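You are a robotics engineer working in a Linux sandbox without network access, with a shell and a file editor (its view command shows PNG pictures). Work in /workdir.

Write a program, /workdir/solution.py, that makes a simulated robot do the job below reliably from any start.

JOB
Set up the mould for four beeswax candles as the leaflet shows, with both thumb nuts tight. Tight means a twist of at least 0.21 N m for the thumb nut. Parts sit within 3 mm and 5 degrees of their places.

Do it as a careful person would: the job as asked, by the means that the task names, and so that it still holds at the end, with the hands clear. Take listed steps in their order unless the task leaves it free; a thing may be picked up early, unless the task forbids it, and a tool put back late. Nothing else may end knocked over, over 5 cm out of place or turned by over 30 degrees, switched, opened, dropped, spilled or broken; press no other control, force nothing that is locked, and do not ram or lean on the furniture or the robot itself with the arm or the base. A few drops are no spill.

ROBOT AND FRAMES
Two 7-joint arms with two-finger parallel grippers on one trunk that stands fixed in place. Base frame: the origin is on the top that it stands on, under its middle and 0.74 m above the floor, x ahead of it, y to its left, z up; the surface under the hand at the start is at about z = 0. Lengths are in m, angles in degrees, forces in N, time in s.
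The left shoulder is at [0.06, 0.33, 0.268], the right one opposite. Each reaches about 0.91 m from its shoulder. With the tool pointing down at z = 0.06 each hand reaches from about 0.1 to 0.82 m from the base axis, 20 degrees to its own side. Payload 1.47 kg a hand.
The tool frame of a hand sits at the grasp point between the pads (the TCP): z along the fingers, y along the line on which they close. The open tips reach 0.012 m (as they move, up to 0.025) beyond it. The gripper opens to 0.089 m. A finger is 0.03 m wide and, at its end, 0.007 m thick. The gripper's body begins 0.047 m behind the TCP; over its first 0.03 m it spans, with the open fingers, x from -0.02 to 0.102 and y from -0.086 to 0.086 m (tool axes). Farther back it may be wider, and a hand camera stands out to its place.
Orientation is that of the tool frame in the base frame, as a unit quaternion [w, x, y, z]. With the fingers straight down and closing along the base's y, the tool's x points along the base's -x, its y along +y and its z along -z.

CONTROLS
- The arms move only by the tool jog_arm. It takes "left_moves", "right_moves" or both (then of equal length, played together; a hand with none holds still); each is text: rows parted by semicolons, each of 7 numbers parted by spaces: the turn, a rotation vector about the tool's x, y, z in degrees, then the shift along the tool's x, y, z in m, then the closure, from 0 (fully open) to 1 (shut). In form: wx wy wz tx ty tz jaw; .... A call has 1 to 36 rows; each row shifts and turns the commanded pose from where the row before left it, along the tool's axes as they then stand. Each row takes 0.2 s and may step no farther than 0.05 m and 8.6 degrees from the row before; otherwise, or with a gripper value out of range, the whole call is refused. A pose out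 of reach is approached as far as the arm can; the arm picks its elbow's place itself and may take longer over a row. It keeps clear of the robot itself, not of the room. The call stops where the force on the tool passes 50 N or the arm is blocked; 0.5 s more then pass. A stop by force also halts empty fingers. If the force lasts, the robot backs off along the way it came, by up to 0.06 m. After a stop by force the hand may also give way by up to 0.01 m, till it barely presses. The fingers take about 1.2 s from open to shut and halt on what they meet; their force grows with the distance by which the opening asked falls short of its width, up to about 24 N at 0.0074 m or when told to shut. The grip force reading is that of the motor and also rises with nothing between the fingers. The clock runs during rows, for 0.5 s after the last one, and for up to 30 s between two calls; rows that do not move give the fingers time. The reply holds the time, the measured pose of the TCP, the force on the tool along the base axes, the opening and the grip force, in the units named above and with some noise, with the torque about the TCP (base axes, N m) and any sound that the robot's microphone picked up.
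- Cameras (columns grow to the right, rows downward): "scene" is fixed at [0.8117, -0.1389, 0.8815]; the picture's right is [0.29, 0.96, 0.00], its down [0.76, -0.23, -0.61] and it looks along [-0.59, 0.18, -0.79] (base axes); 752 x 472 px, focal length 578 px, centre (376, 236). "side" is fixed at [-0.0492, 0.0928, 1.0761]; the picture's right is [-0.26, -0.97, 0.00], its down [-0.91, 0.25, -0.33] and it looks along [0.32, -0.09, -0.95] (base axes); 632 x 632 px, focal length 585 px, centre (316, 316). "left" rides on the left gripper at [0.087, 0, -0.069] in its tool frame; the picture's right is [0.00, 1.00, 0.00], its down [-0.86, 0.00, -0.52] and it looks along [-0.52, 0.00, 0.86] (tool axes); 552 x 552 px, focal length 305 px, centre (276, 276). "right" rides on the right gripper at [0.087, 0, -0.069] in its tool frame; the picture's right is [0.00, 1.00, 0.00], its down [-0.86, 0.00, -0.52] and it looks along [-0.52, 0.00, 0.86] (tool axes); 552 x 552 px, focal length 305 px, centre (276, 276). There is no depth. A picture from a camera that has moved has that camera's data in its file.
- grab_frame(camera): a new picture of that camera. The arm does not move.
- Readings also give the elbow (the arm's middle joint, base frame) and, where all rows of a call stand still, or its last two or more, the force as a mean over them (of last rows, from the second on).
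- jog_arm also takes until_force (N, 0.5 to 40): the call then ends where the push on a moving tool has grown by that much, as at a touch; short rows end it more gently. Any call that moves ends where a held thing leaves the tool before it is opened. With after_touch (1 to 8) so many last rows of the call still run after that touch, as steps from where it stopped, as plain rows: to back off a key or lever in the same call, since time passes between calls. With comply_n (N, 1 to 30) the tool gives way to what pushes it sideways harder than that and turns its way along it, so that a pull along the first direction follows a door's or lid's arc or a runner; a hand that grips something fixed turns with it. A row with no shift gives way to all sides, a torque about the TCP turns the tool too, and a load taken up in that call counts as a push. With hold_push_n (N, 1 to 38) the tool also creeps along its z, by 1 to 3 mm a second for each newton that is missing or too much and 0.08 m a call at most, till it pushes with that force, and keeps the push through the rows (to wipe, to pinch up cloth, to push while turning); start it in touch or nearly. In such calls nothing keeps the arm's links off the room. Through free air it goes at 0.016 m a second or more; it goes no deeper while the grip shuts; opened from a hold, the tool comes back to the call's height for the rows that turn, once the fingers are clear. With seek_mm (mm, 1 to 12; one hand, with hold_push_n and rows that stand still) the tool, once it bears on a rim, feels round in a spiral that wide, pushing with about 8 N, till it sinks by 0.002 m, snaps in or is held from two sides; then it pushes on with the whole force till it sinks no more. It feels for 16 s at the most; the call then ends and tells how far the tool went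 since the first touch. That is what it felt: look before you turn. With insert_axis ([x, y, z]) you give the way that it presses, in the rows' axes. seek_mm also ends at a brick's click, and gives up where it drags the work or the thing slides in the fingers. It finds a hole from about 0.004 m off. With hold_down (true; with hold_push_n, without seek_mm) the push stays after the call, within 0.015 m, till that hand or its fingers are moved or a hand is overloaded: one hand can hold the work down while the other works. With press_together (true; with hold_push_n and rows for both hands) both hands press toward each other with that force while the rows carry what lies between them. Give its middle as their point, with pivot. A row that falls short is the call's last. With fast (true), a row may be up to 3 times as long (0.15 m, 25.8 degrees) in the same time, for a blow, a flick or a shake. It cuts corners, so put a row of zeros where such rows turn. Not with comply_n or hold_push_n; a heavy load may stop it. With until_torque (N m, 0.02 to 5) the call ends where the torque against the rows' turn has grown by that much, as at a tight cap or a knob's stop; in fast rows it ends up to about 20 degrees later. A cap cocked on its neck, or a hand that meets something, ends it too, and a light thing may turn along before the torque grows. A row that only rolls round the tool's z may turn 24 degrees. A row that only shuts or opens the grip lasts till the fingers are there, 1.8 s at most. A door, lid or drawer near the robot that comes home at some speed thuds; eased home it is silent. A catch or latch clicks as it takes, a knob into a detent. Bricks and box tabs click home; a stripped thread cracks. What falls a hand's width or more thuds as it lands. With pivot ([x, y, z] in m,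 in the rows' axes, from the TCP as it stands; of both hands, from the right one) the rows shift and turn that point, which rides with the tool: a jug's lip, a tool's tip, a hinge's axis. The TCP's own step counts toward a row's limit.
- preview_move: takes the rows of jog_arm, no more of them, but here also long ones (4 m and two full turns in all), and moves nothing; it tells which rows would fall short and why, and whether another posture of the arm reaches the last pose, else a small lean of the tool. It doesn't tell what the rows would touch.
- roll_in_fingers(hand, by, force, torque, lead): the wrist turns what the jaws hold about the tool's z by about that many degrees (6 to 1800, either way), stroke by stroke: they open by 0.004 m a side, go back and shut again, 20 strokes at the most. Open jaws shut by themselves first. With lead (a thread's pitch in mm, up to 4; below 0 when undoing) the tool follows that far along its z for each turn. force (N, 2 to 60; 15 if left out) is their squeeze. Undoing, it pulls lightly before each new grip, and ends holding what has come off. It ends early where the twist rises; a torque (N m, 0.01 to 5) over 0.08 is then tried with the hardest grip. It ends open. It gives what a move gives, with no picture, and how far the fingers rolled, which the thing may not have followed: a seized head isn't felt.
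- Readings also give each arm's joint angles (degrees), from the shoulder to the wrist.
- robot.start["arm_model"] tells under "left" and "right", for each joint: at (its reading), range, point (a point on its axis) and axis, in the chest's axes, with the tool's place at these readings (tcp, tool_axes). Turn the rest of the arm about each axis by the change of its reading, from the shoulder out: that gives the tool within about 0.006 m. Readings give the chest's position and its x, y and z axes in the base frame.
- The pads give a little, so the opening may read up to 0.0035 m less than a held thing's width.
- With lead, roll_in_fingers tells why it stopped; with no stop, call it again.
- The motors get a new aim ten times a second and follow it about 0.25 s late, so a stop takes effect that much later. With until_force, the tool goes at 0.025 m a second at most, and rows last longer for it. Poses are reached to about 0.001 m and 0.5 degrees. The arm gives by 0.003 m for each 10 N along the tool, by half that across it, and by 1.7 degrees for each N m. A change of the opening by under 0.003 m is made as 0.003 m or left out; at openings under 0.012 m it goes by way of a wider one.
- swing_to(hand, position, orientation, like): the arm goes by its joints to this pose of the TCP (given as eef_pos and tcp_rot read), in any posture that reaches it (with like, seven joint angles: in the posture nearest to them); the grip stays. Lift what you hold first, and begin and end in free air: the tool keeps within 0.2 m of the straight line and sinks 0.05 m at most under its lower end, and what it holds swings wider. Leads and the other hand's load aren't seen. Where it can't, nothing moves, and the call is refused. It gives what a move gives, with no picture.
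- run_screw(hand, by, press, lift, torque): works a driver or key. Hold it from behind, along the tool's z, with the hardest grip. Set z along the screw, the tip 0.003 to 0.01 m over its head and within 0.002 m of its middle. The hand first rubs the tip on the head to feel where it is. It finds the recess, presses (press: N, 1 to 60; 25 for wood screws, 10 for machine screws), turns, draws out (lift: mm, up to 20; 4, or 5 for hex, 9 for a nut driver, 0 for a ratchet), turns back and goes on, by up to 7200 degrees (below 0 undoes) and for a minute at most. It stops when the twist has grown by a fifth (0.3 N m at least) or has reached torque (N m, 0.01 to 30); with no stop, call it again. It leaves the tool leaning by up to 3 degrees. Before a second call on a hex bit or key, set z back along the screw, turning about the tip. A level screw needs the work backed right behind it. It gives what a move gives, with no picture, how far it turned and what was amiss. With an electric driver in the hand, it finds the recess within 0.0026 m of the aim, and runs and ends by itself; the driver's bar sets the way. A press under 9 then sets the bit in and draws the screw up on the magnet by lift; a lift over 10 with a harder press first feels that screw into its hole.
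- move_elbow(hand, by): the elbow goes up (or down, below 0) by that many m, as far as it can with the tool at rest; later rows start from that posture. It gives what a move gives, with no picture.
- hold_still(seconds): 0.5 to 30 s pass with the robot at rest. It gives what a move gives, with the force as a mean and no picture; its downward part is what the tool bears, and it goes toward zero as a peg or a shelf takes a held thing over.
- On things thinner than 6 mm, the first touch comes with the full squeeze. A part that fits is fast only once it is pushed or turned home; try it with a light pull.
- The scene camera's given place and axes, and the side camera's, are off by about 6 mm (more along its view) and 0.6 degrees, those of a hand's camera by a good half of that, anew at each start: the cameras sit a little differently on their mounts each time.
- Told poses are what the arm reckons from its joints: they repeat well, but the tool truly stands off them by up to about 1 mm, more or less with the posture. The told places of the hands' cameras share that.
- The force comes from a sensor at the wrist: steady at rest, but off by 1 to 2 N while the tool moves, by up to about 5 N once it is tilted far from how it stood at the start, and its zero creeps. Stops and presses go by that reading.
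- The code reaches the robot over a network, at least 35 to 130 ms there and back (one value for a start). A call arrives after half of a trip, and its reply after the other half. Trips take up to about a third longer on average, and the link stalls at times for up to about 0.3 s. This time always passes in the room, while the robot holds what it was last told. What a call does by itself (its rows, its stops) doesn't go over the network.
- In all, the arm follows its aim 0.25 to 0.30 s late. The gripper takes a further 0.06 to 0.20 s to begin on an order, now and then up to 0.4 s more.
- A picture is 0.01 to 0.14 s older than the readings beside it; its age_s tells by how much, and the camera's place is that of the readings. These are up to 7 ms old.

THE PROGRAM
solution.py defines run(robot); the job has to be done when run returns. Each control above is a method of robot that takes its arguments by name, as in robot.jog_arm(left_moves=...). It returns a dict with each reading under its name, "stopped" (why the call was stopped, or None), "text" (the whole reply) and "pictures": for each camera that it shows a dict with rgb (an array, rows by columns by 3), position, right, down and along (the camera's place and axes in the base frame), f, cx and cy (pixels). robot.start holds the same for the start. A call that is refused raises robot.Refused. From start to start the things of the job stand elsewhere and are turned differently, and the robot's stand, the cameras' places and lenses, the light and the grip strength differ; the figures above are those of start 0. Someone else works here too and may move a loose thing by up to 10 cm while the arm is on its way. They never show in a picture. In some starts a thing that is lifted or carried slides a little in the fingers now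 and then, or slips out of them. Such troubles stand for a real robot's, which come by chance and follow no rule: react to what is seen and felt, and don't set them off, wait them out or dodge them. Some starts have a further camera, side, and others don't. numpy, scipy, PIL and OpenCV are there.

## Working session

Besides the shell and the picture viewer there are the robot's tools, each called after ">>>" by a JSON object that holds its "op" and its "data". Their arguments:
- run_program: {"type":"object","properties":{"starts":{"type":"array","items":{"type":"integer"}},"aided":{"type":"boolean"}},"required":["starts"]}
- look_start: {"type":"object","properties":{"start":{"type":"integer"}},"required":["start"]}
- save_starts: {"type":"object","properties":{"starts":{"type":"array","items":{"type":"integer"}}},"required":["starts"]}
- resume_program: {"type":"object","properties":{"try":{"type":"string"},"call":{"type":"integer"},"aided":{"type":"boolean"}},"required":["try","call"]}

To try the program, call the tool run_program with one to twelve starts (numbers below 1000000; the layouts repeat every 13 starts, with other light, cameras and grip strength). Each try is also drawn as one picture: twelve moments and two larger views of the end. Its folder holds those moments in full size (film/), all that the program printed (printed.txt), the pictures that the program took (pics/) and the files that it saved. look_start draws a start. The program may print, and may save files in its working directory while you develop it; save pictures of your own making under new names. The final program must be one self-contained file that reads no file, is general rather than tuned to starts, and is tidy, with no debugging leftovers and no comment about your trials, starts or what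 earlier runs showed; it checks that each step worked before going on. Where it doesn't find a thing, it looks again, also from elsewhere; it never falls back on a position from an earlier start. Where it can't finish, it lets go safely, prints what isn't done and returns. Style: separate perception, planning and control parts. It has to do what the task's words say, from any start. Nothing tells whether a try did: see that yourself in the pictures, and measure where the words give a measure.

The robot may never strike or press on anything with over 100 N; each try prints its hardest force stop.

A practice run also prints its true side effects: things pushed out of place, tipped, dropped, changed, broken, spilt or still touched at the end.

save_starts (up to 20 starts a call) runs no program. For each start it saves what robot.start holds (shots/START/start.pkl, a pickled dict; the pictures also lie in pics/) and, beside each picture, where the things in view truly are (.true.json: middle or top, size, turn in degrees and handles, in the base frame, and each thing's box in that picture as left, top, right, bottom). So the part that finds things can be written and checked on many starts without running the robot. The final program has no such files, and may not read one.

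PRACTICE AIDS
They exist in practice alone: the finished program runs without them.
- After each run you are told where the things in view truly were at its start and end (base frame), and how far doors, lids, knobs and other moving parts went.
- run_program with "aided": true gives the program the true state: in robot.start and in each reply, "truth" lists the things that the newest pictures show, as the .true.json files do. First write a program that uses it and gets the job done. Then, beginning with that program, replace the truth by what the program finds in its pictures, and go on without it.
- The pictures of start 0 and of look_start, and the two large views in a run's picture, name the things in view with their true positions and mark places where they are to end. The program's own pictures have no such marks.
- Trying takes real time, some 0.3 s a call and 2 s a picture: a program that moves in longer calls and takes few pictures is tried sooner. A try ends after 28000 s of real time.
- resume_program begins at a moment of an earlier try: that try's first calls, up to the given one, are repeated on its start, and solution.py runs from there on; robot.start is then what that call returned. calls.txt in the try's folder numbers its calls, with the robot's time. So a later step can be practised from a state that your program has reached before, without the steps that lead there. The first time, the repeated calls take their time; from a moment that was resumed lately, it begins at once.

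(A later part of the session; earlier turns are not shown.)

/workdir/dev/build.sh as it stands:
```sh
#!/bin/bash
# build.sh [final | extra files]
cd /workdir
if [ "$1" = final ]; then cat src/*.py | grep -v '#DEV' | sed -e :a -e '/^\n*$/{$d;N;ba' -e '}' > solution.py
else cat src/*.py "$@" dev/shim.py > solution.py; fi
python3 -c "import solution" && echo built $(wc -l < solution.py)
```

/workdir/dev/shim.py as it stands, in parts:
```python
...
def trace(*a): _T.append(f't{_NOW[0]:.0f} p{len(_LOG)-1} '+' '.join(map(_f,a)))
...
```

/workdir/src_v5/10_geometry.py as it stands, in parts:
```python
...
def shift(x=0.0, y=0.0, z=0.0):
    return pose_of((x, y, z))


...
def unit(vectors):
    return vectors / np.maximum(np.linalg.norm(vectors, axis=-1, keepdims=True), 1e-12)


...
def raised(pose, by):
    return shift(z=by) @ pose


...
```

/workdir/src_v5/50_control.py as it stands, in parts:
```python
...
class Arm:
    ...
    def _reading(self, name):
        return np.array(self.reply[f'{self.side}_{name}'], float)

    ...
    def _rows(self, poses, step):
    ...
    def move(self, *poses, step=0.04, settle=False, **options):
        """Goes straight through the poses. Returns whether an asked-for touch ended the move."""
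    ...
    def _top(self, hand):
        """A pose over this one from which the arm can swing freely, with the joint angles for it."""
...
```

```bash
cd /workdir && cat src/40_plan.py; cat src/10_geometry.py
```

```text
# ======================================================================================
# Planning: postures, grasps and hand poses
# ======================================================================================
MIRROR = {'left': 1, 'right': -1}
SHOULDER = np.array([0.06, 0.33])
# With the wrist flipped over, a hand pointing down reaches close to its own arm's base.
FLIP_PATH = ((0, -25, 0, 120, 0, 85, -90), (-30, -12, 35, 110, 50, 35, -80), (-65, 8, 80, 102, 100, -15, -70),
             (-100, 22, 120, 108, 135, -60, -60), (-110, 31, 128, 117, 155, -84, -58))
SWING_RADII = (0.215, 0.48)
CLEAR_HEIGHT = 0.165
FINGER_HALF_WIDTH = 0.015
# The undersides of the gripper's body, camera, box and wrist: from x, to x, half width and z, in the tool frame.
HAND_FACES = ((-0.025, 0.025, 0.05, -0.047), (0.07, 0.102, 0.021, -0.055), (-0.057, -0.025, 0.018, -0.077),
              (-0.036, 0.07, 0.045, -0.1), (-0.05, 0.05, 0.05, -0.17))


class Kinematics:
    """The arm's joints, as the robot describes them."""

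    def __init__(self, start, side):
        model = start['arm_model'][side]
        self.mirror = MIRROR[side]
        self.at, self.axes = np.array(model['at']), unit(np.array(model['axis']))
        self.low, self.high = (np.array(model['range']) + (2, -2)).T
        self.points = np.array(model['point']) + start['chest position']
        self.tool = pose_of(np.array(model['tcp']) + start['chest position'], np.array(model['tool_axes']).T)
        self.shoulder = SHOULDER * (1, self.mirror)

    def forward(self, joints):
        """The hand's pose, and each joint's point and axis."""
        pose, points, axes = np.eye(4), [], []
        for point, axis, change in zip(self.points, self.axes, joints - self.at):
            points.append(carried(pose, point))
            axes.append(pose[:3, :3] @ axis)
            pose = pose @ turn(axis, change, point)
        return pose @ self.tool, np.array(points), np.array(axes)

    def posture(self, hand):
        """Joint angles with the wrist flipped that come nearest to the pose, and whether they reach it."""
        bearing = self.mirror * self.bearing(hand)
        roll = wrapped(self.mirror * hand_yaw(hand) - bearing + 20)
        joints, ease = np.array([-60 - bearing, 18, 70, 135, 155, -45, roll]), np.array([1, 1, 1, 1, 0.1, 1, 1])
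        for _ in range(80):
            pose, points, axes = self.forward(joints)
            miss = np.r_[hand[:3, 3] - pose[:3, 3], 0.3 * pose[:3, :3] @ np.radians(rotation_from(pose, hand))]
            if np.linalg.norm(miss) < 1e-4:
                return joints, True
            slopes = np.vstack([np.cross(axes, pose[:3, 3] - points).T, 0.3 * axes.T]) * ease
            step = np.degrees(ease * np.linalg.solve(slopes.T @ slopes + 1e-5 * np.eye(7), slopes.T @ miss))
            joints += step * min(1, 12 / np.abs(step).max())
            joints[6] = wrapped(joints[6])
            ease[:6] *= (self.low < joints)[:6] & (joints < self.high)[:6]
            joints[:6] = np.clip(joints, self.low, self.high)[:6]
        return joints, False

    def bearing(self, pose):
        return np.degrees(np.arctan2(*(pose[:2, 3] - self.shoulder)[::-1]))

    def radius(self, pose):
        return np.linalg.norm(pose[:2, 3] - self.shoulder)

    def has_room(self, hand):
        """Whether the wrist and the hand's camera stay far enough from the arm's own base."""
        return (self.radius(hand @ shift(z=-0.21)) > (0.175 if hand[2, 3] < 0.085 else 0.147)
                and self.radius(hand @ shift(x=0.1)) > 0.15)

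    def swing_point(self, hand):
        """The pose, moved in or out to where the arm can swing to and from."""
        radius = self.radius(hand)
        return shift(*unit(hand[:2, 3] - self.shoulder) * (np.clip(radius, *SWING_RADII) - radius)) @ hand


def hand_points(opening):
    """Points on the fingers and their links, and under the gripper's body and what that carries, in the tool frame."""
    inner, tip = opening / 2, finger_reach(opening)
    pad = [(0, 0), (0.007, 0), (0.007, 0.008), (0.013, 0.009), (0, 0.012), (0.014, 0.02), (0, 0.024), (0.014, 0.034), (0, 0.04)]
    link = np.linspace((inner + 0.018, tip - 0.045), (0.054 + 0.37 * opening, -0.036 - 0.36 * opening), 6)
    half = [(x, inner + out, tip - back) for x in np.linspace(-1, 1, 7) * FINGER_HALF_WIDTH for out, back in pad]
    half += [(x, y, z) for x in (-0.008, 0, 0.008) for y, z in link]
    for low, high, width, z in HAND_FACES:
        half += [(x, y, z) for x in np.linspace(low, high, 8) for y in np.linspace(0, width, 7)]
    return np.vstack([np.array(half) * (1, side, 1) for side in (-1, 1)])


def nearest(points, obstacles):
    """The gap between the points and the obstacles, which are shapes with their poses."""
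    return min(shape.gap(carried(inverse(pose), points)) for shape, pose in obstacles)


def clearance(hand, opening, obstacles):
    """The gap that the hand keeps to the obstacles on its way down to this pose."""
    points = carried(hand, hand_points(opening))
    return nearest(np.vstack([points + rise * Z for rise in (0, 0.015, 0.03, 0.05, 0.08)]), obstacles)


class Grip:
    """One way to take a part.

    It has the part's width there, the opening for it, the finger tips' height over the part's underside,
    and the leans to try. It lies so far along a long or a lying part, at these yaws from its length.
    Only grips of a low cost leave the hand room to seat the part.
    """

    def __init__(self, width, opening, tips, leans, along=0.0, yaws=(0, 180), cost=0):
        self.width, self.opening, self.tips, self.leans = width, opening, tips, leans
        self.along, self.yaws, self.cost = along, yaws, cost


UPRIGHT, LYING, FLIPPED, ON_EDGE = 'upright', 'lying', 'flipped', 'on edge'
ANY_LEAN, ENDWISE, ALONG = (0, 12, -15, -30, -45), (90, -90), (0, 0.03, -0.03, 0.06, -0.06, 0.085, -0.085)
AWKWARD = 4
GRIPS = {
    (TUBE, UPRIGHT): [Grip(0.040, 0.060, 0.046, (0, 4, 8)), Grip(0.040, 0.056, 0.058, (0, 4, 8), cost=1),
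                      Grip(0.040, 0.050, 0.064, (0, -15, -30, 15), cost=AWKWARD)],
    (PAN, UPRIGHT): [Grip(0.054, 0.074, -0.005, (0, 6, 12)), Grip(0.054, 0.074, 0.001, (0, 6, 12), cost=1)]
    + [Grip(0.054, 0.064, 0.004, (0, -15, 15), along, cost=AWKWARD) for along in ALONG],
    (NUT, UPRIGHT): [Grip(0.027, 0.044, 0.0015, (0, 5, 8, 11, 14)), Grip(0.027, 0.035, 0.004, (0, -15, -30), cost=AWKWARD)],
    (BAR, UPRIGHT): [Grip(0.018, 0.036, -0.005, (0, 6, 12)), Grip(0.018, 0.036, 0.001, (0, 6, 12), cost=1)]
    + [Grip(0.018, 0.028, 0.002, (0, -15, 15), along, cost=AWKWARD) for along in ALONG],
    (BAR, ON_EDGE): [Grip(0.010, 0.024, 0.0115, (0, -15, 15), along) for along in ALONG[:5]],
    (PIN, UPRIGHT): [Grip(0.015, 0.032, 0.092, (0, 4, 8))],
    (TUBE, LYING): [Grip(0.040, opening, 0.006, (25, 20) + ANY_LEAN, along, cost=cost)
                    for opening, along, cost in ((0.058, 0.05, 0), (0.05, 0.04, 1), (0.05, 0.065, 1), (0.05, 0.015, 2))]
    + [Grip(0.040, 0.05, 0.014, ANY_LEAN, 0.04, cost=2), Grip(0.080, 0.089, 0.006, ANY_LEAN, 0.04, ENDWISE, 2)],
    (PIN, LYING): [Grip(0.015, 0.028, 0.002, leans, along, yaws) for leans, along, yaws in (
        ((24, 20), 0.099, (0,)), ((-24, -35), 0.099, (180,)), ((0, 12, -12), 0.105, (0, 180)),
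        ((-24, -35), 0.112, (0,)), ((24,), 0.112, (180,)))]
    + [Grip(0.004, 0.016, tips, (0,), along, cost=2) for tips, along in ((0.003, 0.07), (0.0045, 0.045))],
    (NUT, LYING): [Grip(0.027, 0.039, 0.006, (24, 20) + ANY_LEAN, 0.013), Grip(0.027, 0.034, 0.009, ANY_LEAN, 0.009, cost=3)]
    + [Grip(0.014, 0.024, tips, ANY_LEAN, 0.007, ENDWISE, cost) for tips, cost in ((0.004, 2), (0.016, 3))],
    (NUT, FLIPPED): [Grip(0.027, 0.039, 0.001, (20,) + ANY_LEAN), Grip(0.014, 0.024, 0.0105, (0,), cost=3)]}
RADII = {TUBE: 0.020, PIN: 0.0074, NUT: 0.013}
LEAST_RIGHTING_LEAN = 20


def attitude(thing):
    if thing.rest.looks is BAR_ON_EDGE:
        return ON_EDGE
    rise = thing.pose[2, 2]
    return LYING if abs(rise) < 0.7 else UPRIGHT if rise > 0 or thing.part is not NUT else FLIPPED


class Grasp:
    """A grip on a thing by one arm, at a yaw and a lean, with the thing that far off the pads' middle."""

    def __init__(self, side, thing, grip, yaw, lean, offset):
        self.side, self.thing, self.grip, self.yaw, self.lean, self.offset = side, thing, grip, yaw, lean, offset
        self.part, self.attitude = thing.part, attitude(thing)
        self.frame = self._frame()
        tips = max(grip.tips, min(grip.tips, 0.001) + FINGER_HALF_WIDTH * np.sin(np.radians(abs(lean))))
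        self.hand = (self.frame @ turn(Z, yaw * (self.attitude == LYING)) @ hand_down((offset, 0, tips), 0, lean)
                     @ shift(z=-finger_reach(grip.width)))

    def _frame(self):
        """Under the gripped spot with z upwards; a lying part's top points along -x."""
        pose, axis = self.thing.pose, self.thing.pose[:3, 2]
        if self.attitude == LYING:
            up = unit(Z - axis[2] * axis)
            under = carried(pose, self.grip.along * Z) - RADII[self.part] * up
            return pose_of(under, np.column_stack([-axis, np.cross(axis, up), up]))
        up = axis * np.sign(axis[2])
        yaw = self.yaw + (heading(pose) if self.part in (PAN, BAR) else 0)
        under = self.thing.middle - self.part.middle[2] * up + self.grip.along * pose[:3, 0]
        return shift(*under) @ turn(unit(np.cross(Z, up)), angle_between(Z, up)) @ turn(Z, yaw)

    def on(self, thing):
        """The same grasp on the thing as it was seen anew."""
        return Grasp(self.side, thing, self.grip, self.yaw, self.lean, self.offset)

    @property
    def pads(self):
        """The middle of the pads' hold, in the tool frame."""
        return (finger_reach(self.grip.width) - 0.011) * Z

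    @property
    def rights(self):
        """Whether leaning the hand back gives a tipped part a quarter turn towards upright."""
        return (self.side == 'left' and self.lean >= LEAST_RIGHTING_LEAN and not self.offset
                and (self.attitude == FLIPPED or self.attitude == LYING and self.yaw == 0))

    @property
    def can_seat(self):
        handy = self.attitude == UPRIGHT and self.grip.cost < AWKWARD and not self.offset
        return handy or self.part is PIN and self.rights


def grasp_options(thing, side, kinematics):
    """All grasps of one arm on the thing, each with its cost."""
    pointing = attitude(thing) != LYING and thing.part not in (PAN, BAR)
    liked = kinematics.bearing(thing.pose) + 180 if pointing and thing.part is not PIN else -90 * kinematics.mirror
    for grip in GRIPS.get((thing.part, attitude(thing)), ()):
        offsets = (0, 0.009, -0.009) if thing.part in RADII and not thing.rest.racked else (0,)
        for yaw, lean, offset in product(liked + np.arange(0, 360, 15) if pointing else grip.yaws, grip.leans, offsets):
            grasp = Grasp(side, thing, grip, yaw, lean, offset)
            cost = (grip.cost + 2 * AWKWARD * bool(offset) + abs(wrapped(hand_yaw(grasp.hand) - liked)) / 90
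                    + 10 * kinematics.radius(grasp.hand))
            if grasp.attitude == UPRIGHT:
                yield cost + abs(lean) / 8 + abs(grip.along) / 0.02, grasp
            else:
                yield cost + (-lean / 8 if grasp.rights else 8 + abs(lean) / 20), grasp


def is_spent(hand, failed):
    """Whether this hand pose has failed before, or several others that put the finger tips at the same spots."""
    alike = [other for other in failed if abs(hand[:3, 1] @ other[:3, 1]) > 0.978
             and distance(hand @ shift(z=0.02), other @ shift(z=0.02)) < 0.008]
    return len(alike) > 1 or any(np.linalg.norm(rotation_from(hand, other)) < 12 for other in alike)


def plan_grasp(thing, arms, obstacles, failed):
    """The best grasp on the thing that is unlike the failed hand poses, or None; arms maps sides to kinematics."""
    things = [thing]
    if thing.part is TUBE and attitude(thing) == LYING:
        things.append(copy.copy(thing))
        things[1].pose = thing.pose @ turn(Y, 180, TUBE.middle)
    underside = carried(thing.pose, thing.part.corners())[:, 2].min()
    ground = [(GROUND, shift(z=BOARD_TOP if thing.rest.racked else max(underside - 0.001, 0) * (underside > 0.004)))]
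    options = [option for side in arms for thing in things for option in grasp_options(thing, side, arms[side])]
    best, least = None, np.inf
    for cost, grasp in sorted(options, key=lambda option: option[0]):
        hand, kinematics = grasp.hand, arms[grasp.side]
        if cost >= least or not kinematics.has_room(hand) or kinematics.radius(hand) > 0.62 or is_spent(hand, failed):
            continue
        gap = clearance(hand, grasp.grip.opening, obstacles)
        cost += max(0, 0.006 - gap) / 0.001
        if (gap > 0.001 and cost < least and clearance(hand, grasp.grip.width, ground) > -0.001
                and all(kinematics.posture(raised(hand, rise))[1] for rise in (0.05, 0))):
            best, least = grasp, cost
    return best


def plan_way_out(hand, body, obstacles):
    """Hand poses that take a part from under whatever hangs over it; body is the part's points in the base frame."""
    def merit(aside):
        way = np.vstack([np.linspace(0.006 * Z, 0.006 * Z + aside, 6), np.linspace(aside + 0.012 * Z, aside + 0.1 * Z, 15)])
        gap = nearest((body + way[:, None]).reshape(-1, 3), obstacles)
        if aside.any():
            gap = min(gap, *(clearance(shift(*part * aside) @ raised(hand, 0.006), 0.04, obstacles) for part in (0.5, 1)))
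        return min(gap, 0.0005) - 0.02 * np.linalg.norm(aside)

    asides = [0 * X] + [carried(turn(Z, yaw), far * X) for far in (0.015, 0.03, 0.045) for yaw in range(0, 360, 30)]
    return raised(hand, 0.006), shift(*max(asides, key=merit)) @ raised(hand, 0.006)


def plan_push(grasp, obstacles, last_push):
    """A push on the part by one of the open fingers: to a free side, and not the last push's side if it can be."""
    def merit(push):
        body = carried(shift(*push) @ grasp.thing.pose, grasp.thing.rest.looks.corners())
        room = min(clearance(shift(*push) @ grasp.hand, grasp.grip.opening, obstacles), nearest(body, obstacles))
        return min(room, 0.001), -push @ last_push, room

    return max((side * grasp.hand[:3, 1] for side in (0.032, -0.032)), key=merit)


def plan_seating(part, held, seat, yaw):
    """The hand pose, at about that yaw, that puts a part held in this way at its seat."""
    level = hand_down((0, 0, 0), yaw)
    axis = (level @ held)[:3, 2]
    hand = turn(unit(np.cross(axis, Z)), angle_between(axis, Z)) @ level
    if part in (PAN, BAR):
        hand = turn(Z, wrapped(heading(seat) - heading(hand @ held), 180)) @ hand
    return shift(*(seat[:3, 3] - (hand @ held)[:3, 3])) @ hand


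def plan_setting_down(grasp, held, foot, obstacles):
    """The hand pose that rests a held part on the free table in front of the mould.

    A grasp that rights the part turns it by a quarter. A part that stays lying points to the robot's left,
    which suits a righting grasp. An upright pin cannot stand, so it is laid down as far as the hand can lean.
    """
    tilt = 90 if grasp.rights else 60 if grasp.attitude == UPRIGHT and grasp.part is PIN else 0
    yaw = 180 * bool(tilt) + 180 * (grasp.side == 'right' and grasp.attitude != LYING)
    hand = turn(Z, heading(foot) + yaw) @ turn(Y, tilt) @ inverse(grasp.frame) @ grasp.hand
    body = carried(hand @ held, grasp.part.corners())
    lowest = min(body[:, 2].min(), carried(hand, hand_points(grasp.grip.width))[:, 2].min())
    middle = np.r_[carried(hand @ held, grasp.part.middle)[:2], lowest]

    def room(spot):
        change = shift(*(spot - middle))
        return min(clearance(change @ hand, grasp.grip.opening, obstacles), nearest(carried(change, body), obstacles), 0.03)

    free_table = [carried(foot, (x, y, 0)) for y in (0.135, 0.12, 0.15, 0.105) for x in (0, -0.03, 0.03, -0.06)]
    return shift(*(max(free_table, key=room) - middle)) @ hand
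"""Sets up the four-candle mould: tubes, pouring pan, thumb nuts, wick bar and wick pins."""
import copy
from itertools import product

import cv2
import numpy as np
from scipy.ndimage import gaussian_filter1d, maximum_filter
from scipy.spatial.transform import Rotation

# ======================================================================================
# Geometry. Poses are 4 x 4 matrices, lengths are in m and angles in degrees.
# ======================================================================================
MM = 0.001
X, Y, Z = np.eye(3)


def pose_of(position=(0, 0, 0), rotation=np.eye(3)):
    pose = np.eye(4)
    pose[:3, :3], pose[:3, 3] = rotation, position
    return pose


def shift(x=0.0, y=0.0, z=0.0):
    return pose_of((x, y, z))


def turn(axis, degrees, about=(0, 0, 0)):
    rotation = Rotation.from_rotvec(np.radians(degrees) * np.asarray(axis, float)).as_matrix()
    return pose_of(about - rotation @ about, rotation)


def inverse(pose):
    return pose_of(-pose[:3, :3].T @ pose[:3, 3], pose[:3, :3].T)


def carried(pose, points):
    return np.asarray(points) @ pose[:3, :3].T + pose[:3, 3]


def nudges(steps, about):
    """Poses for rows of (shift, rotation vector in degrees), turning about a point."""
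    steps = np.atleast_2d(steps)
    poses = np.tile(np.eye(4), (len(steps), 1, 1))
    poses[:, :3, :3] = Rotation.from_rotvec(np.radians(steps[:, 3:6])).as_matrix()
    poses[:, :3, 3] = steps[:, :3] + about - poses[:, :3, :3] @ about
    return poses


def unit(vectors):
    return vectors / np.maximum(np.linalg.norm(vectors, axis=-1, keepdims=True), 1e-12)


def wrapped(degrees, period=360):
    return (degrees + period / 2) % period - period / 2


def heading(pose):
    return np.degrees(np.arctan2(pose[1, 0], pose[0, 0]))


def angle_between(a, b):
    return np.degrees(np.arccos(np.clip(unit(a) @ unit(b), -1, 1)))


def rotation_from(a, b):
    """The rotation vector, in a's axes, that turns pose a into pose b."""
    return np.degrees(Rotation.from_matrix(a[:3, :3].T @ b[:3, :3]).as_rotvec())


def distance(a, b):
    return np.linalg.norm(a[:3, 3] - b[:3, 3])


def level_distance(a, b):
    return np.linalg.norm(a[:2, 3] - b[:2, 3])


def raised(pose, by):
    return shift(z=by) @ pose


def at_height(pose, z):
    return raised(pose, z - pose[2, 3])


def hand_down(position, yaw, lean=0.0):
    """A hand pose with the fingers down, leaning away from the hand's camera."""
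    return shift(*position) @ turn(Z, yaw) @ turn(Y, 180 - lean)


def hand_yaw(pose):
    return np.degrees(np.arctan2(-pose[0, 1], pose[1, 1]))


def finger_reach(opening):
    """How far the finger tips reach beyond the TCP."""
    return np.sqrt(0.055 ** 2 - (opening / 2 - 0.009) ** 2) - 0.030
```

```bash
cd /workdir && ls runs | tail -20; ls runs/052_start66 | head; cat dev/quiet.py; cat dev/shim.py | head -70; cat dev/f.py | head -30; cat dev/ck.py
```

```text
050_start60
050_start61
050_start62
050_start63
050_start64
050_start65
051_start61
052_start66
052_start67
052_start68
052_start69
052_start70
052_start71
052_start72
052_start73
052_start74
052_start75
052_start76
052_start77
053_start61
calls.txt
ck.pkl
film
film.png
log.pkl
pics
printed.txt
solution.py
trace.txt
def print(*a):
    import builtins
    if not str(a[0]).startswith('Setback'): builtins.print(*a)

import pickle as _pk
_LOG=[]; _T=[]; _NOW=[0]; _CK=[]; _RESTS=list(RACKED)+[r for v in ASTRAY.values() for r in v]; _START={}; _FIX=[LEAFLET_STAND,HOLDERS[PIN],HOLDERS[TUBE]]
np.set_printoptions(precision=2,suppress=True,linewidth=200)
def keep(arm,picture):
    p=dict(picture); p['rgb']=cv2.imencode('.png',p['rgb'])[1]
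    _LOG.append(dict(tag=f't{_NOW[0]:.0f}',side=arm.side,pic=p,mount=arm.camera.mount,held=arm.held,part=arm.grasp and arm.grasp.part.name,read={k:v for k,v in arm.reply.items() if k not in('pictures','arm_model')}))
def _f(a):
    if isinstance(a,np.ndarray) and a.shape==(4,4):
        return '<'+' '.join(f'{v:.1f}' for v in a[:3,3]*1000)+'|'+' '.join(f'{v:.1f}' for v in rotation_from(np.eye(4),a))+'>'
    if isinstance(a,(list,tuple)): return '['+' '.join(map(_f,a))+']'
    if isinstance(a,(float,np.floating)): return f'{a:.4g}'
    return str(a)
def describe(t): return f'{t.part.name[-4:]}:{attitude(t)[:3]}{"R"*t.rest.racked}{(t.middle*1000).round().astype(int)}t{angle_between(t.pose[:3,2],Z):.0f}e{t.edges:.2f}h{t.hue:.1f}'
def trace(*a): _T.append(f't{_NOW[0]:.0f} p{len(_LOG)-1} '+' '.join(map(_f,a)))
def heard(arm,control,arguments):
    r=arm.reply; _NOW[0]=r['t']; s=r['stopped']
    if s and 'asked' not in s: trace('STOP',arm.side,arm.pose,s[:200])
    if 'out of reach' in r['text']: trace('REACH',arm.side,arm.pose)
    for k,v in r.items():
        if 'sound' in k or 'heard' in k: trace('SOUND',k,v)
def _places(j): return j.tubes+j.pan+j.nuts+j.bar+j.pins
def checkpoint(j):
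    b=j.bench; P=_places(j)
    if j.fitter.holder(): return
    _CK.append(dict(t=_NOW[0],foot=b.foot,built=[P.index(p) for p in b.built],z=[p.z for p in P],loose=[(_RESTS.index(t.rest),t.pose) for t in b.loose],
        fixtures=[(_FIX.index(s),p) for s,p in b.fixtures],arms={s:(a.camera.mount,a.aim,a.jaw) for s,a in b.arms.items()},
        steps=len(j.steps)+_START.get('cut',0),start=_START,last=b.last_seen))
    _pk.dump(_CK,open('ck.pkl','wb')); trace('CK',len(_CK)-1,len(b.built))
def _restore(j,c):
    b=j.bench; P=_places(j); b.foot=c['foot']; b.built=[P[i] for i in c['built']]; b.last_seen=c['last'] if c['last'].ndim==1 else c['last'][:3,3]
    for p,z in zip(P,c['z']): p.z=z
    for i,pose in c['loose']:
        t=object.__new__(Thing); t.rest=_RESTS[i]; t.part=t.rest.part; t.pose=pose; t.edges=t.hue=1; b.loose.append(t)
    b.fixtures=[(_FIX[s],p) for s,p in c['fixtures']]
    for s,a in b.arms.items(): a.camera.mount,a.aim,a.jaw=c['arms'][s]
    j.steps=j.steps[-c['steps']:]
_FAULTS=dict(globals().get('FAULTS',{})); _CARRIES={}; _swing=Arm.swing
def _faulty(arm,pose,joints):
    g=arm.grasp
    if g and distance(pose,arm.aim)>0.13 and g.attitude==UPRIGHT:
        n=g.part.name.split()[-1]; k=_CARRIES[n]=_CARRIES.get(n,-1)+1
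        if (n,k) in _FAULTS:
            f=_FAULTS[n,k]; rng=np.random.default_rng(int(arm.aim[0,3]*1e5)%1000+k); f=rng.uniform(0.15,0.9) if f is None else f
            a=arm.aim; m=pose_of(a[:3,3]*(1-f)+f*pose[:3,3],a[:3,:3]@Rotation.from_rotvec(np.radians(rotation_from(a,pose))*f).as_matrix())
            _swing(arm,m,arm.kinematics.posture(m)[0]); arm.grasp=None; arm.jaw=1-(g.grip.width+0.012)/0.089
            arm.move(shift(*(0.06*unit(pose[:3,3]-a[:3,3])))@m,step=0.02); trace('INJECTED',n,arm.aim)
            raise Setback(f'the {g.part.name} slipped out of the fingers (injected)',arm.aim[:3,3])
    _swing(arm,pose,joints)
if _FAULTS: Arm.swing=_faulty
def run(robot):
    try:
        c=_pk.loads(RESUME) if 'RESUME' in globals() else None
        if c: robot.start.update(c['start'])
        _START.update({k:robot.start[k] for k in('arm_model','chest position')})
        j=Job(robot)
        if c: _restore(j,c)
        if 'STOP_AFTER' in globals(): j.steps=j.steps[:len(j.steps)-8+STOP_AFTER]; _START['cut']=8-STOP_AFTER
        if 'experiment' in globals(): experiment(j,robot)
        else: j.do()
    except Exception:
        import traceback; trace('CRASH',traceback.format_exc()); print('CRASH',traceback.format_exc()[-400:])
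    finally:
        open('trace.txt','w').write('\n'.join(_T)+'\n'); _pk.dump(_LOG,open('log.pkl','wb')); _pk.dump(_CK,open('ck.pkl','wb')); print('end t',_NOW[0])
def truth(robot,tag):
    r=robot.grab_frame(camera='scene')
    for t in r.get('truth',[]):
        if any(k in str(t.get('name')) for k in('tube','pan','nut','foot')) and 'board' not in str(t.get('name')): trace('TRUTH',tag,{k:v for k,v in t.items() if k not in('box','size','handles')})
def experiment(j,robot):
    b=j.bench; t=j.tightener; a=t.arm
    truth(robot,'start')
    b.review(a,[])
    for nut in (j.nuts[0],j.nuts[1]):
        t._go_to(nut)
        trace('WALL',nut.x,round(t._touch_down(nut,0.033,0.113,END_WALL_TOP)/MM,2))
    a.rise()
import sys,pickle,re,numpy as np
run,k=sys.argv[1],int(sys.argv[2]); c=pickle.load(open(f'/workdir/runs/{run}/ck.pkl','rb'))[k]
if len(sys.argv)>3: exec(sys.argv[3])
open('/workdir/dev/state.py','w').write(f'\nRESUME={pickle.dumps(c)!r}\n')
print(c['t'],c['built'],c['steps']); print(''.join(l[:90] for l in open(f'/workdir/runs/{run}/calls.txt') if f" {c['t']:.1f}" in l[:30]))
```

```bash
cd /workdir && grep -n "CK 6" runs/052_start66/trace.txt; awk '/CK 6/{f=1} f' runs/052_start66/trace.txt | head -16 | cut -c1-220; tail -8 runs/052_start66/calls.txt | cut -c1-260; grep -n " 29[5-9]\.\| 30[0-9]\." runs/052_start66/calls.txt | cut -c1-200 | head -20
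```

```text
79:t295 p45 CK 6 6
t295 p45 CK 6 6
t295 p45 plan  nut:uprR[201 372  15]t0e1.02h1.0 [left 0.027 0.0015 0 197 8 0 False]
t302 p46 see <-6.3 -5.2 0.0|0.0 0.0 0.0> 0.11 0.02 0.11
t302 p46 SETBACK the thumb nut is no longer where it was
t304 p46 REACH left <204.2 372.8 76.9|176.4 25.4 -12.2>
t304 p46 miss [ -61.9  -18.5 -113.4] [ 0.2 -0.1 -0.2]
t304 p46 SETBACK the left arm fell short of a pose
t305 p46 REACH left <204.2 372.8 76.9|176.4 25.4 -12.2>
t305 p46 miss [ -61.9  -18.4 -113.5] [0. 0. 0.]
t305 p46 SETBACK the left arm fell short of a pose
t306 p46 REACH left <204.2 372.8 76.8|176.4 25.4 -12.2>
t306 p46 miss [ -61.9  -18.4 -113.6] [0. 0. 0.]
t306 p46 SETBACK the left arm fell short of a pose
t307 p46 REACH left <204.2 372.8 76.8|176.4 25.4 -12.2>
t307 p46 miss [ -61.9  -18.4 -113.6] [0. 0. 0.]
t307 p46 SETBACK the left arm fell short of a pose
203 325.8 s jog_arm
204 326.9 s jog_arm
205 328.1 s jog_arm
206 329.3 s jog_arm
207 330.4 s jog_arm
208 331.5 s jog_arm
209 332.6 s jog_arm
210 333.7 s swing_to
177:177 295.3 s jog_arm
178:178 295.7 s grab_frame
179:179 297.1 s jog_arm
180:180 299.5 s swing_to
181:181 301.9 s jog_arm
182:182 302.2 s grab_frame
183:183 303.6 s jog_arm
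184:184 304.7 s jog_arm
185:185 305.8 s jog_arm
186:186 307.0 s jog_arm
187:187 308.1 s jog_arm
188:188 309.2 s jog_arm
```

```bash
cd /workdir && python3 dev/ck.py 052_start66 6 && cat > dev/f.py <<'EOF'
def experiment(j,robot):
    a=j.bench.arms['left']; a.aim=a.pose; a.jaw=1-0.044/0.089
    top,joints=a._top(a.aim)
    trace('at',a.aim,'top',top,a._reading('joint angles'),joints)
    def pv(tag,poses,step=0.04):
        rows=a._rows(poses,step)
        r=robot.preview_move(left_moves='; '.join(' '.join(f'{v:.6f}' for v in row) for row in rows))
        trace(tag,r['text'][:420])
    pv('normal',[raised(a.aim,0.03),top])
    pv('small',[raised(a.aim,0.03),top],0.005)
    pv('diag',[top])
    out=shift(*unit((top-a.aim)[:2,3])*0.02)
    pv('out',[out@a.aim,top])
    try:
        a.move(top); trace('moved',a.pose)
    except Setback as s: trace('fail',s)
EOF
dev/build.sh dev/quiet.py dev/state.py dev/f.py
```

```text
295.3 [0, 1, 2, 3, 4, 5] 5
177 295.3 s jog_arm

built 2021
```

>>> {"op": "resume_program", "data": {"try": "052_start66", "call": 182}}

```text
start 66: the program ran to its end; ended at 304 s after 5 calls; force stops 0; side effects: none; picture: runs/054_start66/film.png
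truly, at the start (base frame, m): mould foot middle [0.228, 0.031, 0.063], turned -93.0 degrees; mould tube middle [0.21, -0.184, 0.048], turned -95.0 degrees; wick pin middle [0.361, -0.172, 0.065], turned -95.0 degrees; mould tube middle [0.202, -0.284, 0.048], turned -95.0 degrees; wick pin middle [0.357, -0.222, 0.065], turned -95.0 degrees; mould tube middle [0.289, -0.191, 0.048], turned -95.0 degrees; wick pin middle [0.352, -0.271, 0.065], turned -95.0 degrees; mould tube middle [0.281, -0.29, 0.048], turned -95.0 degrees; wick pin middle [0.349, -0.321, 0.065], turned -95.0 degrees; pouring pan middle [0.338, 0.341, 0.025], turned -83.0 degrees; wick bar middle [0.267, 0.331, 0.021], turned -83.0 degrees; thumb nut middle [0.201, 0.373, 0.015], turned -83.0 degrees; thumb nut middle [0.214, 0.274, 0.015], turned -83.0 degrees; mould leaflet middle [0.579, 0.012, 0.133], turned -82.0 degrees; mould tube board middle [0.27, -0.239, 0.027], turned -95.0 degrees; mould pan board middle [0.279, 0.333, 0.008], turned -83.0 degrees
truly, at the end (base frame, m): mould foot middle [0.228, 0.031, 0.063], turned -93.0 degrees; mould tube middle [0.226, 0.008, 0.056], turned 129.0 degrees; wick pin middle [0.361, -0.172, 0.065], turned -95.0 degrees; mould tube middle [0.223, -0.041, 0.056], turned 155.0 degrees; wick pin middle [0.357, -0.222, 0.065], turned -95.0 degrees; mould tube middle [0.231, 0.103, 0.056], turned 136.0 degrees; wick pin middle [0.352, -0.271, 0.065], turned -95.0 degrees; mould tube middle [0.228, 0.055, 0.056], turned 162.0 degrees; wick pin middle [0.349, -0.321, 0.065], turned -95.0 degrees; pouring pan middle [0.227, 0.032, 0.105], turned -93.0 degrees; wick bar middle [0.267, 0.331, 0.021], turned -83.0 degrees; thumb nut middle [0.233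, 0.314, 0.015], turned -82.0 degrees; thumb nut middle [0.234, 0.145, 0.115], turned -72.0 degrees; mould pan board middle [0.279, 0.333, 0.008], turned -83.0 degrees; checked napkin middle [0.277, 0.571, 0.025], its own corners [[0.246, 0.574, 0.001], [0.306, 0.498, 0.005], [0.352, 0.575, 0.039], [0.188, 0.604, 0.002]], 20% lying open; yellow t-shirt middle [0.287, -0.485, 0.033], its own corners (two of the hem, then the upper outer ends) [[0.29, -0.551, 0.002], [0.292, -0.495, 0.001], [0.385, -0.457, 0.001], [0.209, -0.543, 0.006]], the middle of its top edge [0.293, -0.403, 0.002], 20% lying open
end t 303.9
```

```bash
cd /workdir && cat runs/054_start66/trace.txt | cut -c1-600
```

```text
t0 p-1 at <203.6 373.1 76.1|176.4 25.4 -12.2> top <265.9 391.8 190.4|176.4 25.4 -12.2> [-105.3   44.1  109.9  162.1  133.4  -55.3 -115.7] [-116.88   29.36  118.55  137.98  155.78  -66.89 -145.33]
t0 p-1 normal left hand would fall short: row 1 (row 1: the arm would meet the robot's body; short by 0.029 m and 0.0 degrees; another posture of the arm reaches the last pose)
t0 p-1 small left hand would fall short: row 1, 2, 3, 4, 5, 6 (row 1: the arm would meet the robot's body; short by 0.004 m and 0.0 degrees; another posture of the arm reaches the last pose)
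t0 p-1 diag every row is in reach
t0 p-1 out every row is in reach
t304 p-1 moved <266.3 391.8 190.0|176.4 25.6 -12.2>
```

```bash
cd /workdir && cp -r src src_v6 && cat dev/see.py | head -30; cat dev/build.sh; ls dev; free -m; sed -n 1,226p src/20_shapes.py
```

```text
exec(open('/workdir/dev/lib.py').read())
vs=loadm(sys.argv[1],eval(sys.argv[2])); sc=float(sys.argv[3]) if len(sys.argv)>3 else 0.7
show([(v,[]) for v in vs],sc=sc,cols=min(len(vs),int(sys.argv[4]) if len(sys.argv)>4 else 3))
#!/bin/bash
# build.sh [final | extra files]
cd /workdir
if [ "$1" = final ]; then cat src/*.py | grep -v '#DEV' | sed -e :a -e '/^\n*$/{$d;N;ba' -e '}' > solution.py
else cat src/*.py "$@" dev/shim.py > solution.py; fi
python3 -c "import solution" && echo built $(wc -l < solution.py)
base.py
base2.py
base3.py
build.sh
cal.pkl
chaos.py
ck.py
d1.py
edit.py
ev.py
f.py
k1.py
k2.py
k3.py
k4.py
k5.py
k6.py
k7.py
k8.py
kin.py
last.sh
lib.py
m1.py
m2.py
m3.py
m4.py
m5.py
m6.py
meas.py
mk.sh
model.py
mont.py
nutlib.py
p1.py
p10.py
p2.py
p3.py
p4.py
p5.py
p6.py
p7.py
p8.py
p9.py
pinfit.py
q1.py
q2.py
q3.py
q4.py
q5.py
q6.py
q7.py
q8.py
quiet.py
scan2.py
scan_test.py
see.py
shim.py
state.py
strays.py
t.sh
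t1.py
t10.py
t11.py
t12.py
t13.py
t14.py
t15.py
t16.py
t17.py
t18.py
t19.py
t2.py
t3.py
t4.py
t5.py
t6.py
t7.py
t8.py
t9.py
t_cover.py
t_pan.py
t_rack.py
t_strays.py
tagm.py
walls.py
x.py
x1.py
x2.py
               total        used        free      shared  buff/cache   available
Mem:            3984         366        3606          13         248        3618
Swap:              0           0           0

# ======================================================================================
# The parts. Each has its origin under its middle, z up and x along its length.
# ======================================================================================
CELLS = (-0.072, -0.024, 0.024, 0.072)
STUDS = (-0.114, 0.114)
FOOT_TOP, PLUG_TOP, TUBE_TOP, PAN_TOP, END_WALL_TOP = 0.016, 0.025, 0.096, 0.100, 0.108
THREAD_START, NUT_TOP, BAR_TOP, STUD_TOP = 0.1078, 0.1143, 0.1243, 0.126
BOARD_TOP, RAIL_TOP = 0.008, 0.016
NUT_PITCH, PIN_SHAFT = 0.00125, 0.0965


class Shape:
    """A part's edges with the faces that meet in each, and patches that show its hue; all in mm.

    A hue is (log red/green, log green/blue). Windows are the shapes of holes that a camera can look through.
    """

    def __init__(self, name, hue=None, patches=((0, 0, 0),)):
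        self.name, self.hue, self.patches = name, hue, np.array(patches, float) * MM
        self.rows, self.barrels, self.blocks, self.windows = [], [], [], []

    def _add(self, points, tangents, face_a, face_b, outline_only):
        parts = np.broadcast_arrays(points * MM, tangents, face_a, face_b)
        self.rows.append(np.column_stack([*parts, np.full(len(points), outline_only)]))
        return self

    def line(self, a, b, face_a, face_b, outline_only=False):
        a, b = np.array(a, float), np.array(b, float)
        count = max(2, int(np.linalg.norm(b - a) / 5))
        along = (np.arange(count)[:, None] + 0.5) / count
        return self._add(a + along * (b - a), unit(b - a), face_a, face_b, outline_only)

    def ring(self, x, z, radius, slopes, outline_only=False):
        """A level circle between two faces whose normals rise by the given angles."""
        angles = np.linspace(0, 2 * np.pi, int(np.clip(radius * 2.5, 16, 40)), endpoint=False)
        outward = np.column_stack([np.cos(angles), np.sin(angles), 0 * angles])
        faces = [outward * np.cos(slope) + Z * np.sin(slope) for slope in np.radians(slopes)]
        return self._add(outward * radius + (x, 0, z), np.cross(Z, outward), *faces, outline_only)

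    def hole(self, x, bottom, top, radius):
        return self.ring(x, top, radius, (90, 90)).ring(x, bottom, radius, (-90, -90))

    def barrel(self, x, bottom, top, radius):
        self.barrels.append(np.array([x, bottom, top, radius]) * MM)
        return self

    def disc(self, bottom, top, radius):
        self.ring(0, top, radius, (0, 90)).ring(0, bottom, radius, (0, -90))
        return self.barrel(0, bottom, top, radius)

    def block(self, low, high, outline_only=False):
        corners = np.array([low, high], float)
        self.blocks.append(corners * MM)
        for k in range(3):
            i, j = (k + 1) % 3, (k + 2) % 3
            for side_i, side_j in np.ndindex(2, 2):
                ends = corners.copy()
                ends[:, i], ends[:, j] = corners[side_i, i], corners[side_j, j]
                if ends[1, k] - ends[0, k] > 7:
                    faces = np.eye(3)[[i, j]] * [[2 * side_i - 1], [2 * side_j - 1]]
                    self.line(*ends, *faces, outline_only)
        return self

    def edges(self, eye):
        """Points, tangents and outward directions of the edges seen from the eye."""
        rows = np.vstack(self.rows)
        sight = unit(eye - rows[:, :3])
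        facing = [(rows[:, k:k + 3] * sight).sum(1) > 0.03 for k in (6, 9)]
        rows = rows[np.where(rows[:, 12], facing[0] ^ facing[1], facing[0] | facing[1])]
        found = [np.column_stack([rows[:, :6], rows[:, 6:9] + rows[:, 9:12]])]
        for x, bottom, top, radius in self.barrels:
            away = np.hypot(eye[0] - x, eye[1])
            if away < 1.3 * radius:
                continue
            count = max(2, int((top - bottom) / 0.004))
            heights = bottom + (np.arange(count) + 0.5) / count * (top - bottom)
            for side in (-1, 1):
                angle = np.arctan2(eye[1], eye[0] - x) + side * np.arccos(radius / away)
                outward = np.array([np.cos(angle), np.sin(angle), 0])
                points = x * X + radius * outward + heights[:, None] * Z
                found.append(np.column_stack(np.broadcast_arrays(points, Z, outward)))
        found = np.vstack(found)
        found = found[~self._hidden(found[:, :3], eye)]
        return found[:, :3], found[:, 3:6], found[:, 6:9]

    @property
    def middle(self):
        corners = self.corners()
        return (corners.min(0) + corners.max(0)) / 2

    def corners(self):
        """Points that span the part."""
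        return np.vstack([rows[:, :3] for rows in self.rows])

    def skin(self):
        """Points on the part's edges and round its barrels."""
        rings = [(x + radius * np.cos(angle), radius * np.sin(angle), z) for x, bottom, top, radius in self.barrels
                 for z in np.arange(bottom, top, 0.005) for angle in np.arange(0, 2 * np.pi, 0.005 / radius)]
        return np.vstack([self.corners(), np.reshape(rings, (-1, 3))])

    def gap(self, points):
        """How far the nearest of the points stays from the part; below 0 inside it."""
        beyond = [np.maximum(low - points, points - high) for low, high in self.blocks]
        beyond += [np.column_stack([np.hypot(points[:, 0] - x, points[:, 1]) - radius,
                                    np.maximum(bottom - points[:, 2], points[:, 2] - top)])
                   for x, bottom, top, radius in self.barrels]
        return min((np.linalg.norm(np.maximum(b, 0), axis=1) + np.minimum(b.max(1), 0)).min() for b in beyond)

    def _hidden(self, points, eye):
        rays = unit(eye - points) + 1e-9
        hidden = np.zeros(len(points), bool)
        for low, high in self.blocks:
            near, far = (low + 0.1 * MM - points) / rays, (high - 0.1 * MM - points) / rays
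            enters, leaves = np.minimum(near, far).max(1), np.maximum(near, far).min(1)
            hidden |= leaves > np.maximum(enters, 0)
        for x, bottom, top, radius in self.barrels:
            with np.errstate(invalid='ignore'):
                offsets, level = points[:, :2] - (x, 0), (rays[:, :2] ** 2).sum(1)
                middle = -(offsets * rays[:, :2]).sum(1) / level
                half = np.sqrt(middle ** 2 - ((offsets ** 2).sum(1) - (0.97 * radius) ** 2) / level)
                ends = (np.array([[bottom + 0.1 * MM], [top - 0.1 * MM]]) - points[:, 2]) / rays[:, 2]
                enters = np.maximum(np.maximum(middle - half, ends.min(0)), 0)
                hidden |= np.minimum(middle + half, ends.max(0)) > enters
        return hidden


def spots(xs, ys, z):
    return [(x, y, z) for x in xs for y in ys]


def make_plugs():
    shape = Shape('plugs', (0.8, 0.15), spots(np.array(CELLS) / MM, (-8, 0, 8), 25))
    for x in np.array(CELLS) / MM:
        shape.ring(x, 16, 16.4, (0, -90), True).barrel(x, 16, 21.6, 16.4)
        shape.ring(x, 21.6, 16.4, (0, 37), True).ring(x, 25.1, 13.8, (37, 90), True)
    return shape


def make_foot():
    shape = Shape('mould foot', (-0.19, 0.16), spots(range(-120, 121, 15), (-33, 33), 16))
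    return shape.block((-130, -40, 0), (130, 40, 16), True)


def make_tube(hue=None):
    """A tube is grey where it mirrors the room, but takes on the hue of what it stands on."""
    shape = Shape('tube', hue, [(0, 0, z) for z in (12, 26, 40, 54, 68)])
    return shape.disc(0, 80, 20).hole(0, 0, 80, 16.6)


def make_pan():
    shape = Shape('pouring pan', (0.72, 0.78), spots(range(-120, 121, 15), (-19, 19), 4))
    shape.block((-129, -27, 0), (129, 27, 4))
    for x in CELLS + STUDS:
        shape.hole(x / MM, 0, 4, 15 if x in CELLS else 4.5)
    shape.windows = [Shape('window').ring(x / MM, 2, 14, (90, 90)) for x in CELLS]
    for side in (-1, 1):
        shape.block((-98, side * 25.75 - 1.25, 4), (98, side * 25.75 + 1.25, 17))
        shape.block((side * 96.75 - 1.25, -24.5, 4), (side * 96.75 + 1.25, 24.5, 12))
    return shape


def make_nut_disc():
    shape = Shape('thumb nut', (0.33, 0.7), spots((-7, 7), (-7, 0, 7), 9) + spots((0,), (-9, 9), 9))
    return shape.disc(4, 14, 13.4)


def make_collar(shape):
    return shape.ring(0, 0, 7, (0, -90)).barrel(0, 0, 4, 7)


def make_bar():
    shape = Shape('wick bar', (0.22, 0.32), spots(range(-96, 97, 16), (-5, 5), 10))
    shape.block((-129, -9, 0), (129, 9, 10))
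    for x in CELLS + STUDS:
        shape.hole(x / MM, 0, 10, 2.5 if x in CELLS else 4.5)
    return shape


def make_point(shape, top):
    """Adds a pin's point and its shaft up to that height."""
    shape.ring(0, 0, 0.4, (-22, -90), True).ring(0, 2, 1.2, (-10, -34), True).ring(0, 4, 2, (0, -22), True)
    return shape.barrel(0, 4, top, 1.9)


def make_pin_head():
    shape = Shape('wick pin', (0.9, 0.16), spots((-3, 3), (-3, 3), 108) + spots((0,), (0,), 102))
    shape.barrel(0, 96.5, 111, 7.4).ring(0, 96.5, 7.4, (0, -90), True)
    return shape.ring(0, 111, 7.4, (0, 30)).ring(0, 114, 5.6, (30, 90))


def make_leaflet():
    return Shape('leaflet', (0, 0), spots(range(-200, 201, 20), (8,), 0)).block((-210, 0, -1), (210, 328, 0), True)


def assembly(pieces):
    """One shape from (shape, x, z) triples."""
    whole = Shape('mould')
    for shape, x, z in pieces:
        whole.rows += [rows + np.r_[x, 0, z, [0] * 10] for rows in shape.rows]
        whole.barrels += [barrel + (x, z, z, 0) for barrel in shape.barrels]
        whole.blocks += [block + (x, 0, z) for block in shape.blocks]
    return whole


PLUGS, FOOT, TUBE, PAN, BAR = make_plugs(), make_foot(), make_tube(), make_pan(), make_bar()
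NUT_DISC, NUT, NUT_COLLAR = make_nut_disc(), make_collar(make_nut_disc().hole(0, 0, 14, 4.1)), make_collar(Shape('collar'))
PIN_HEAD, PIN, PIN_POINT = make_pin_head(), make_point(make_pin_head(), 96.5), make_point(Shape('pin point'), 20)
GREY_TUBE = make_tube((0.12, 0.1))
BAR_ON_EDGE = Shape('wick bar', BAR.hue, spots(range(-96, 97, 16), (0,), 18)).block((-129, -5, 0), (129, 5, 18))
PIN_HOLE, LEAFLET = Shape('pin hole').ring(0, 96.5, 2.5, (90, 90)), make_leaflet()
STUD_PAIR = Shape('studs').barrel(-114, 16, 126, 4).barrel(114, 16, 126, 4)
HOLDERS = {PIN: Shape('pin sleeve').barrel(0, -8, 45, 7.5), TUBE: Shape('tube peg').barrel(0, -8, 5, 15)}
LEAFLET_STAND = Shape('leaflet stand').block((-225, 0, -200), (225, 328, 0))
GROUND = Shape('ground').block((-900, -900, -200), (900, 900, 0))


class Place:
    """Where a part belongs on the foot, and the height at which it first meets what guides it there."""

    def __init__(self, part, x, z, entry):
        self.part, self.x, self.z, self.entry = part, x, z, entry

    def pose(self, foot):
        return foot @ shift(self.x, 0, self.z)
```

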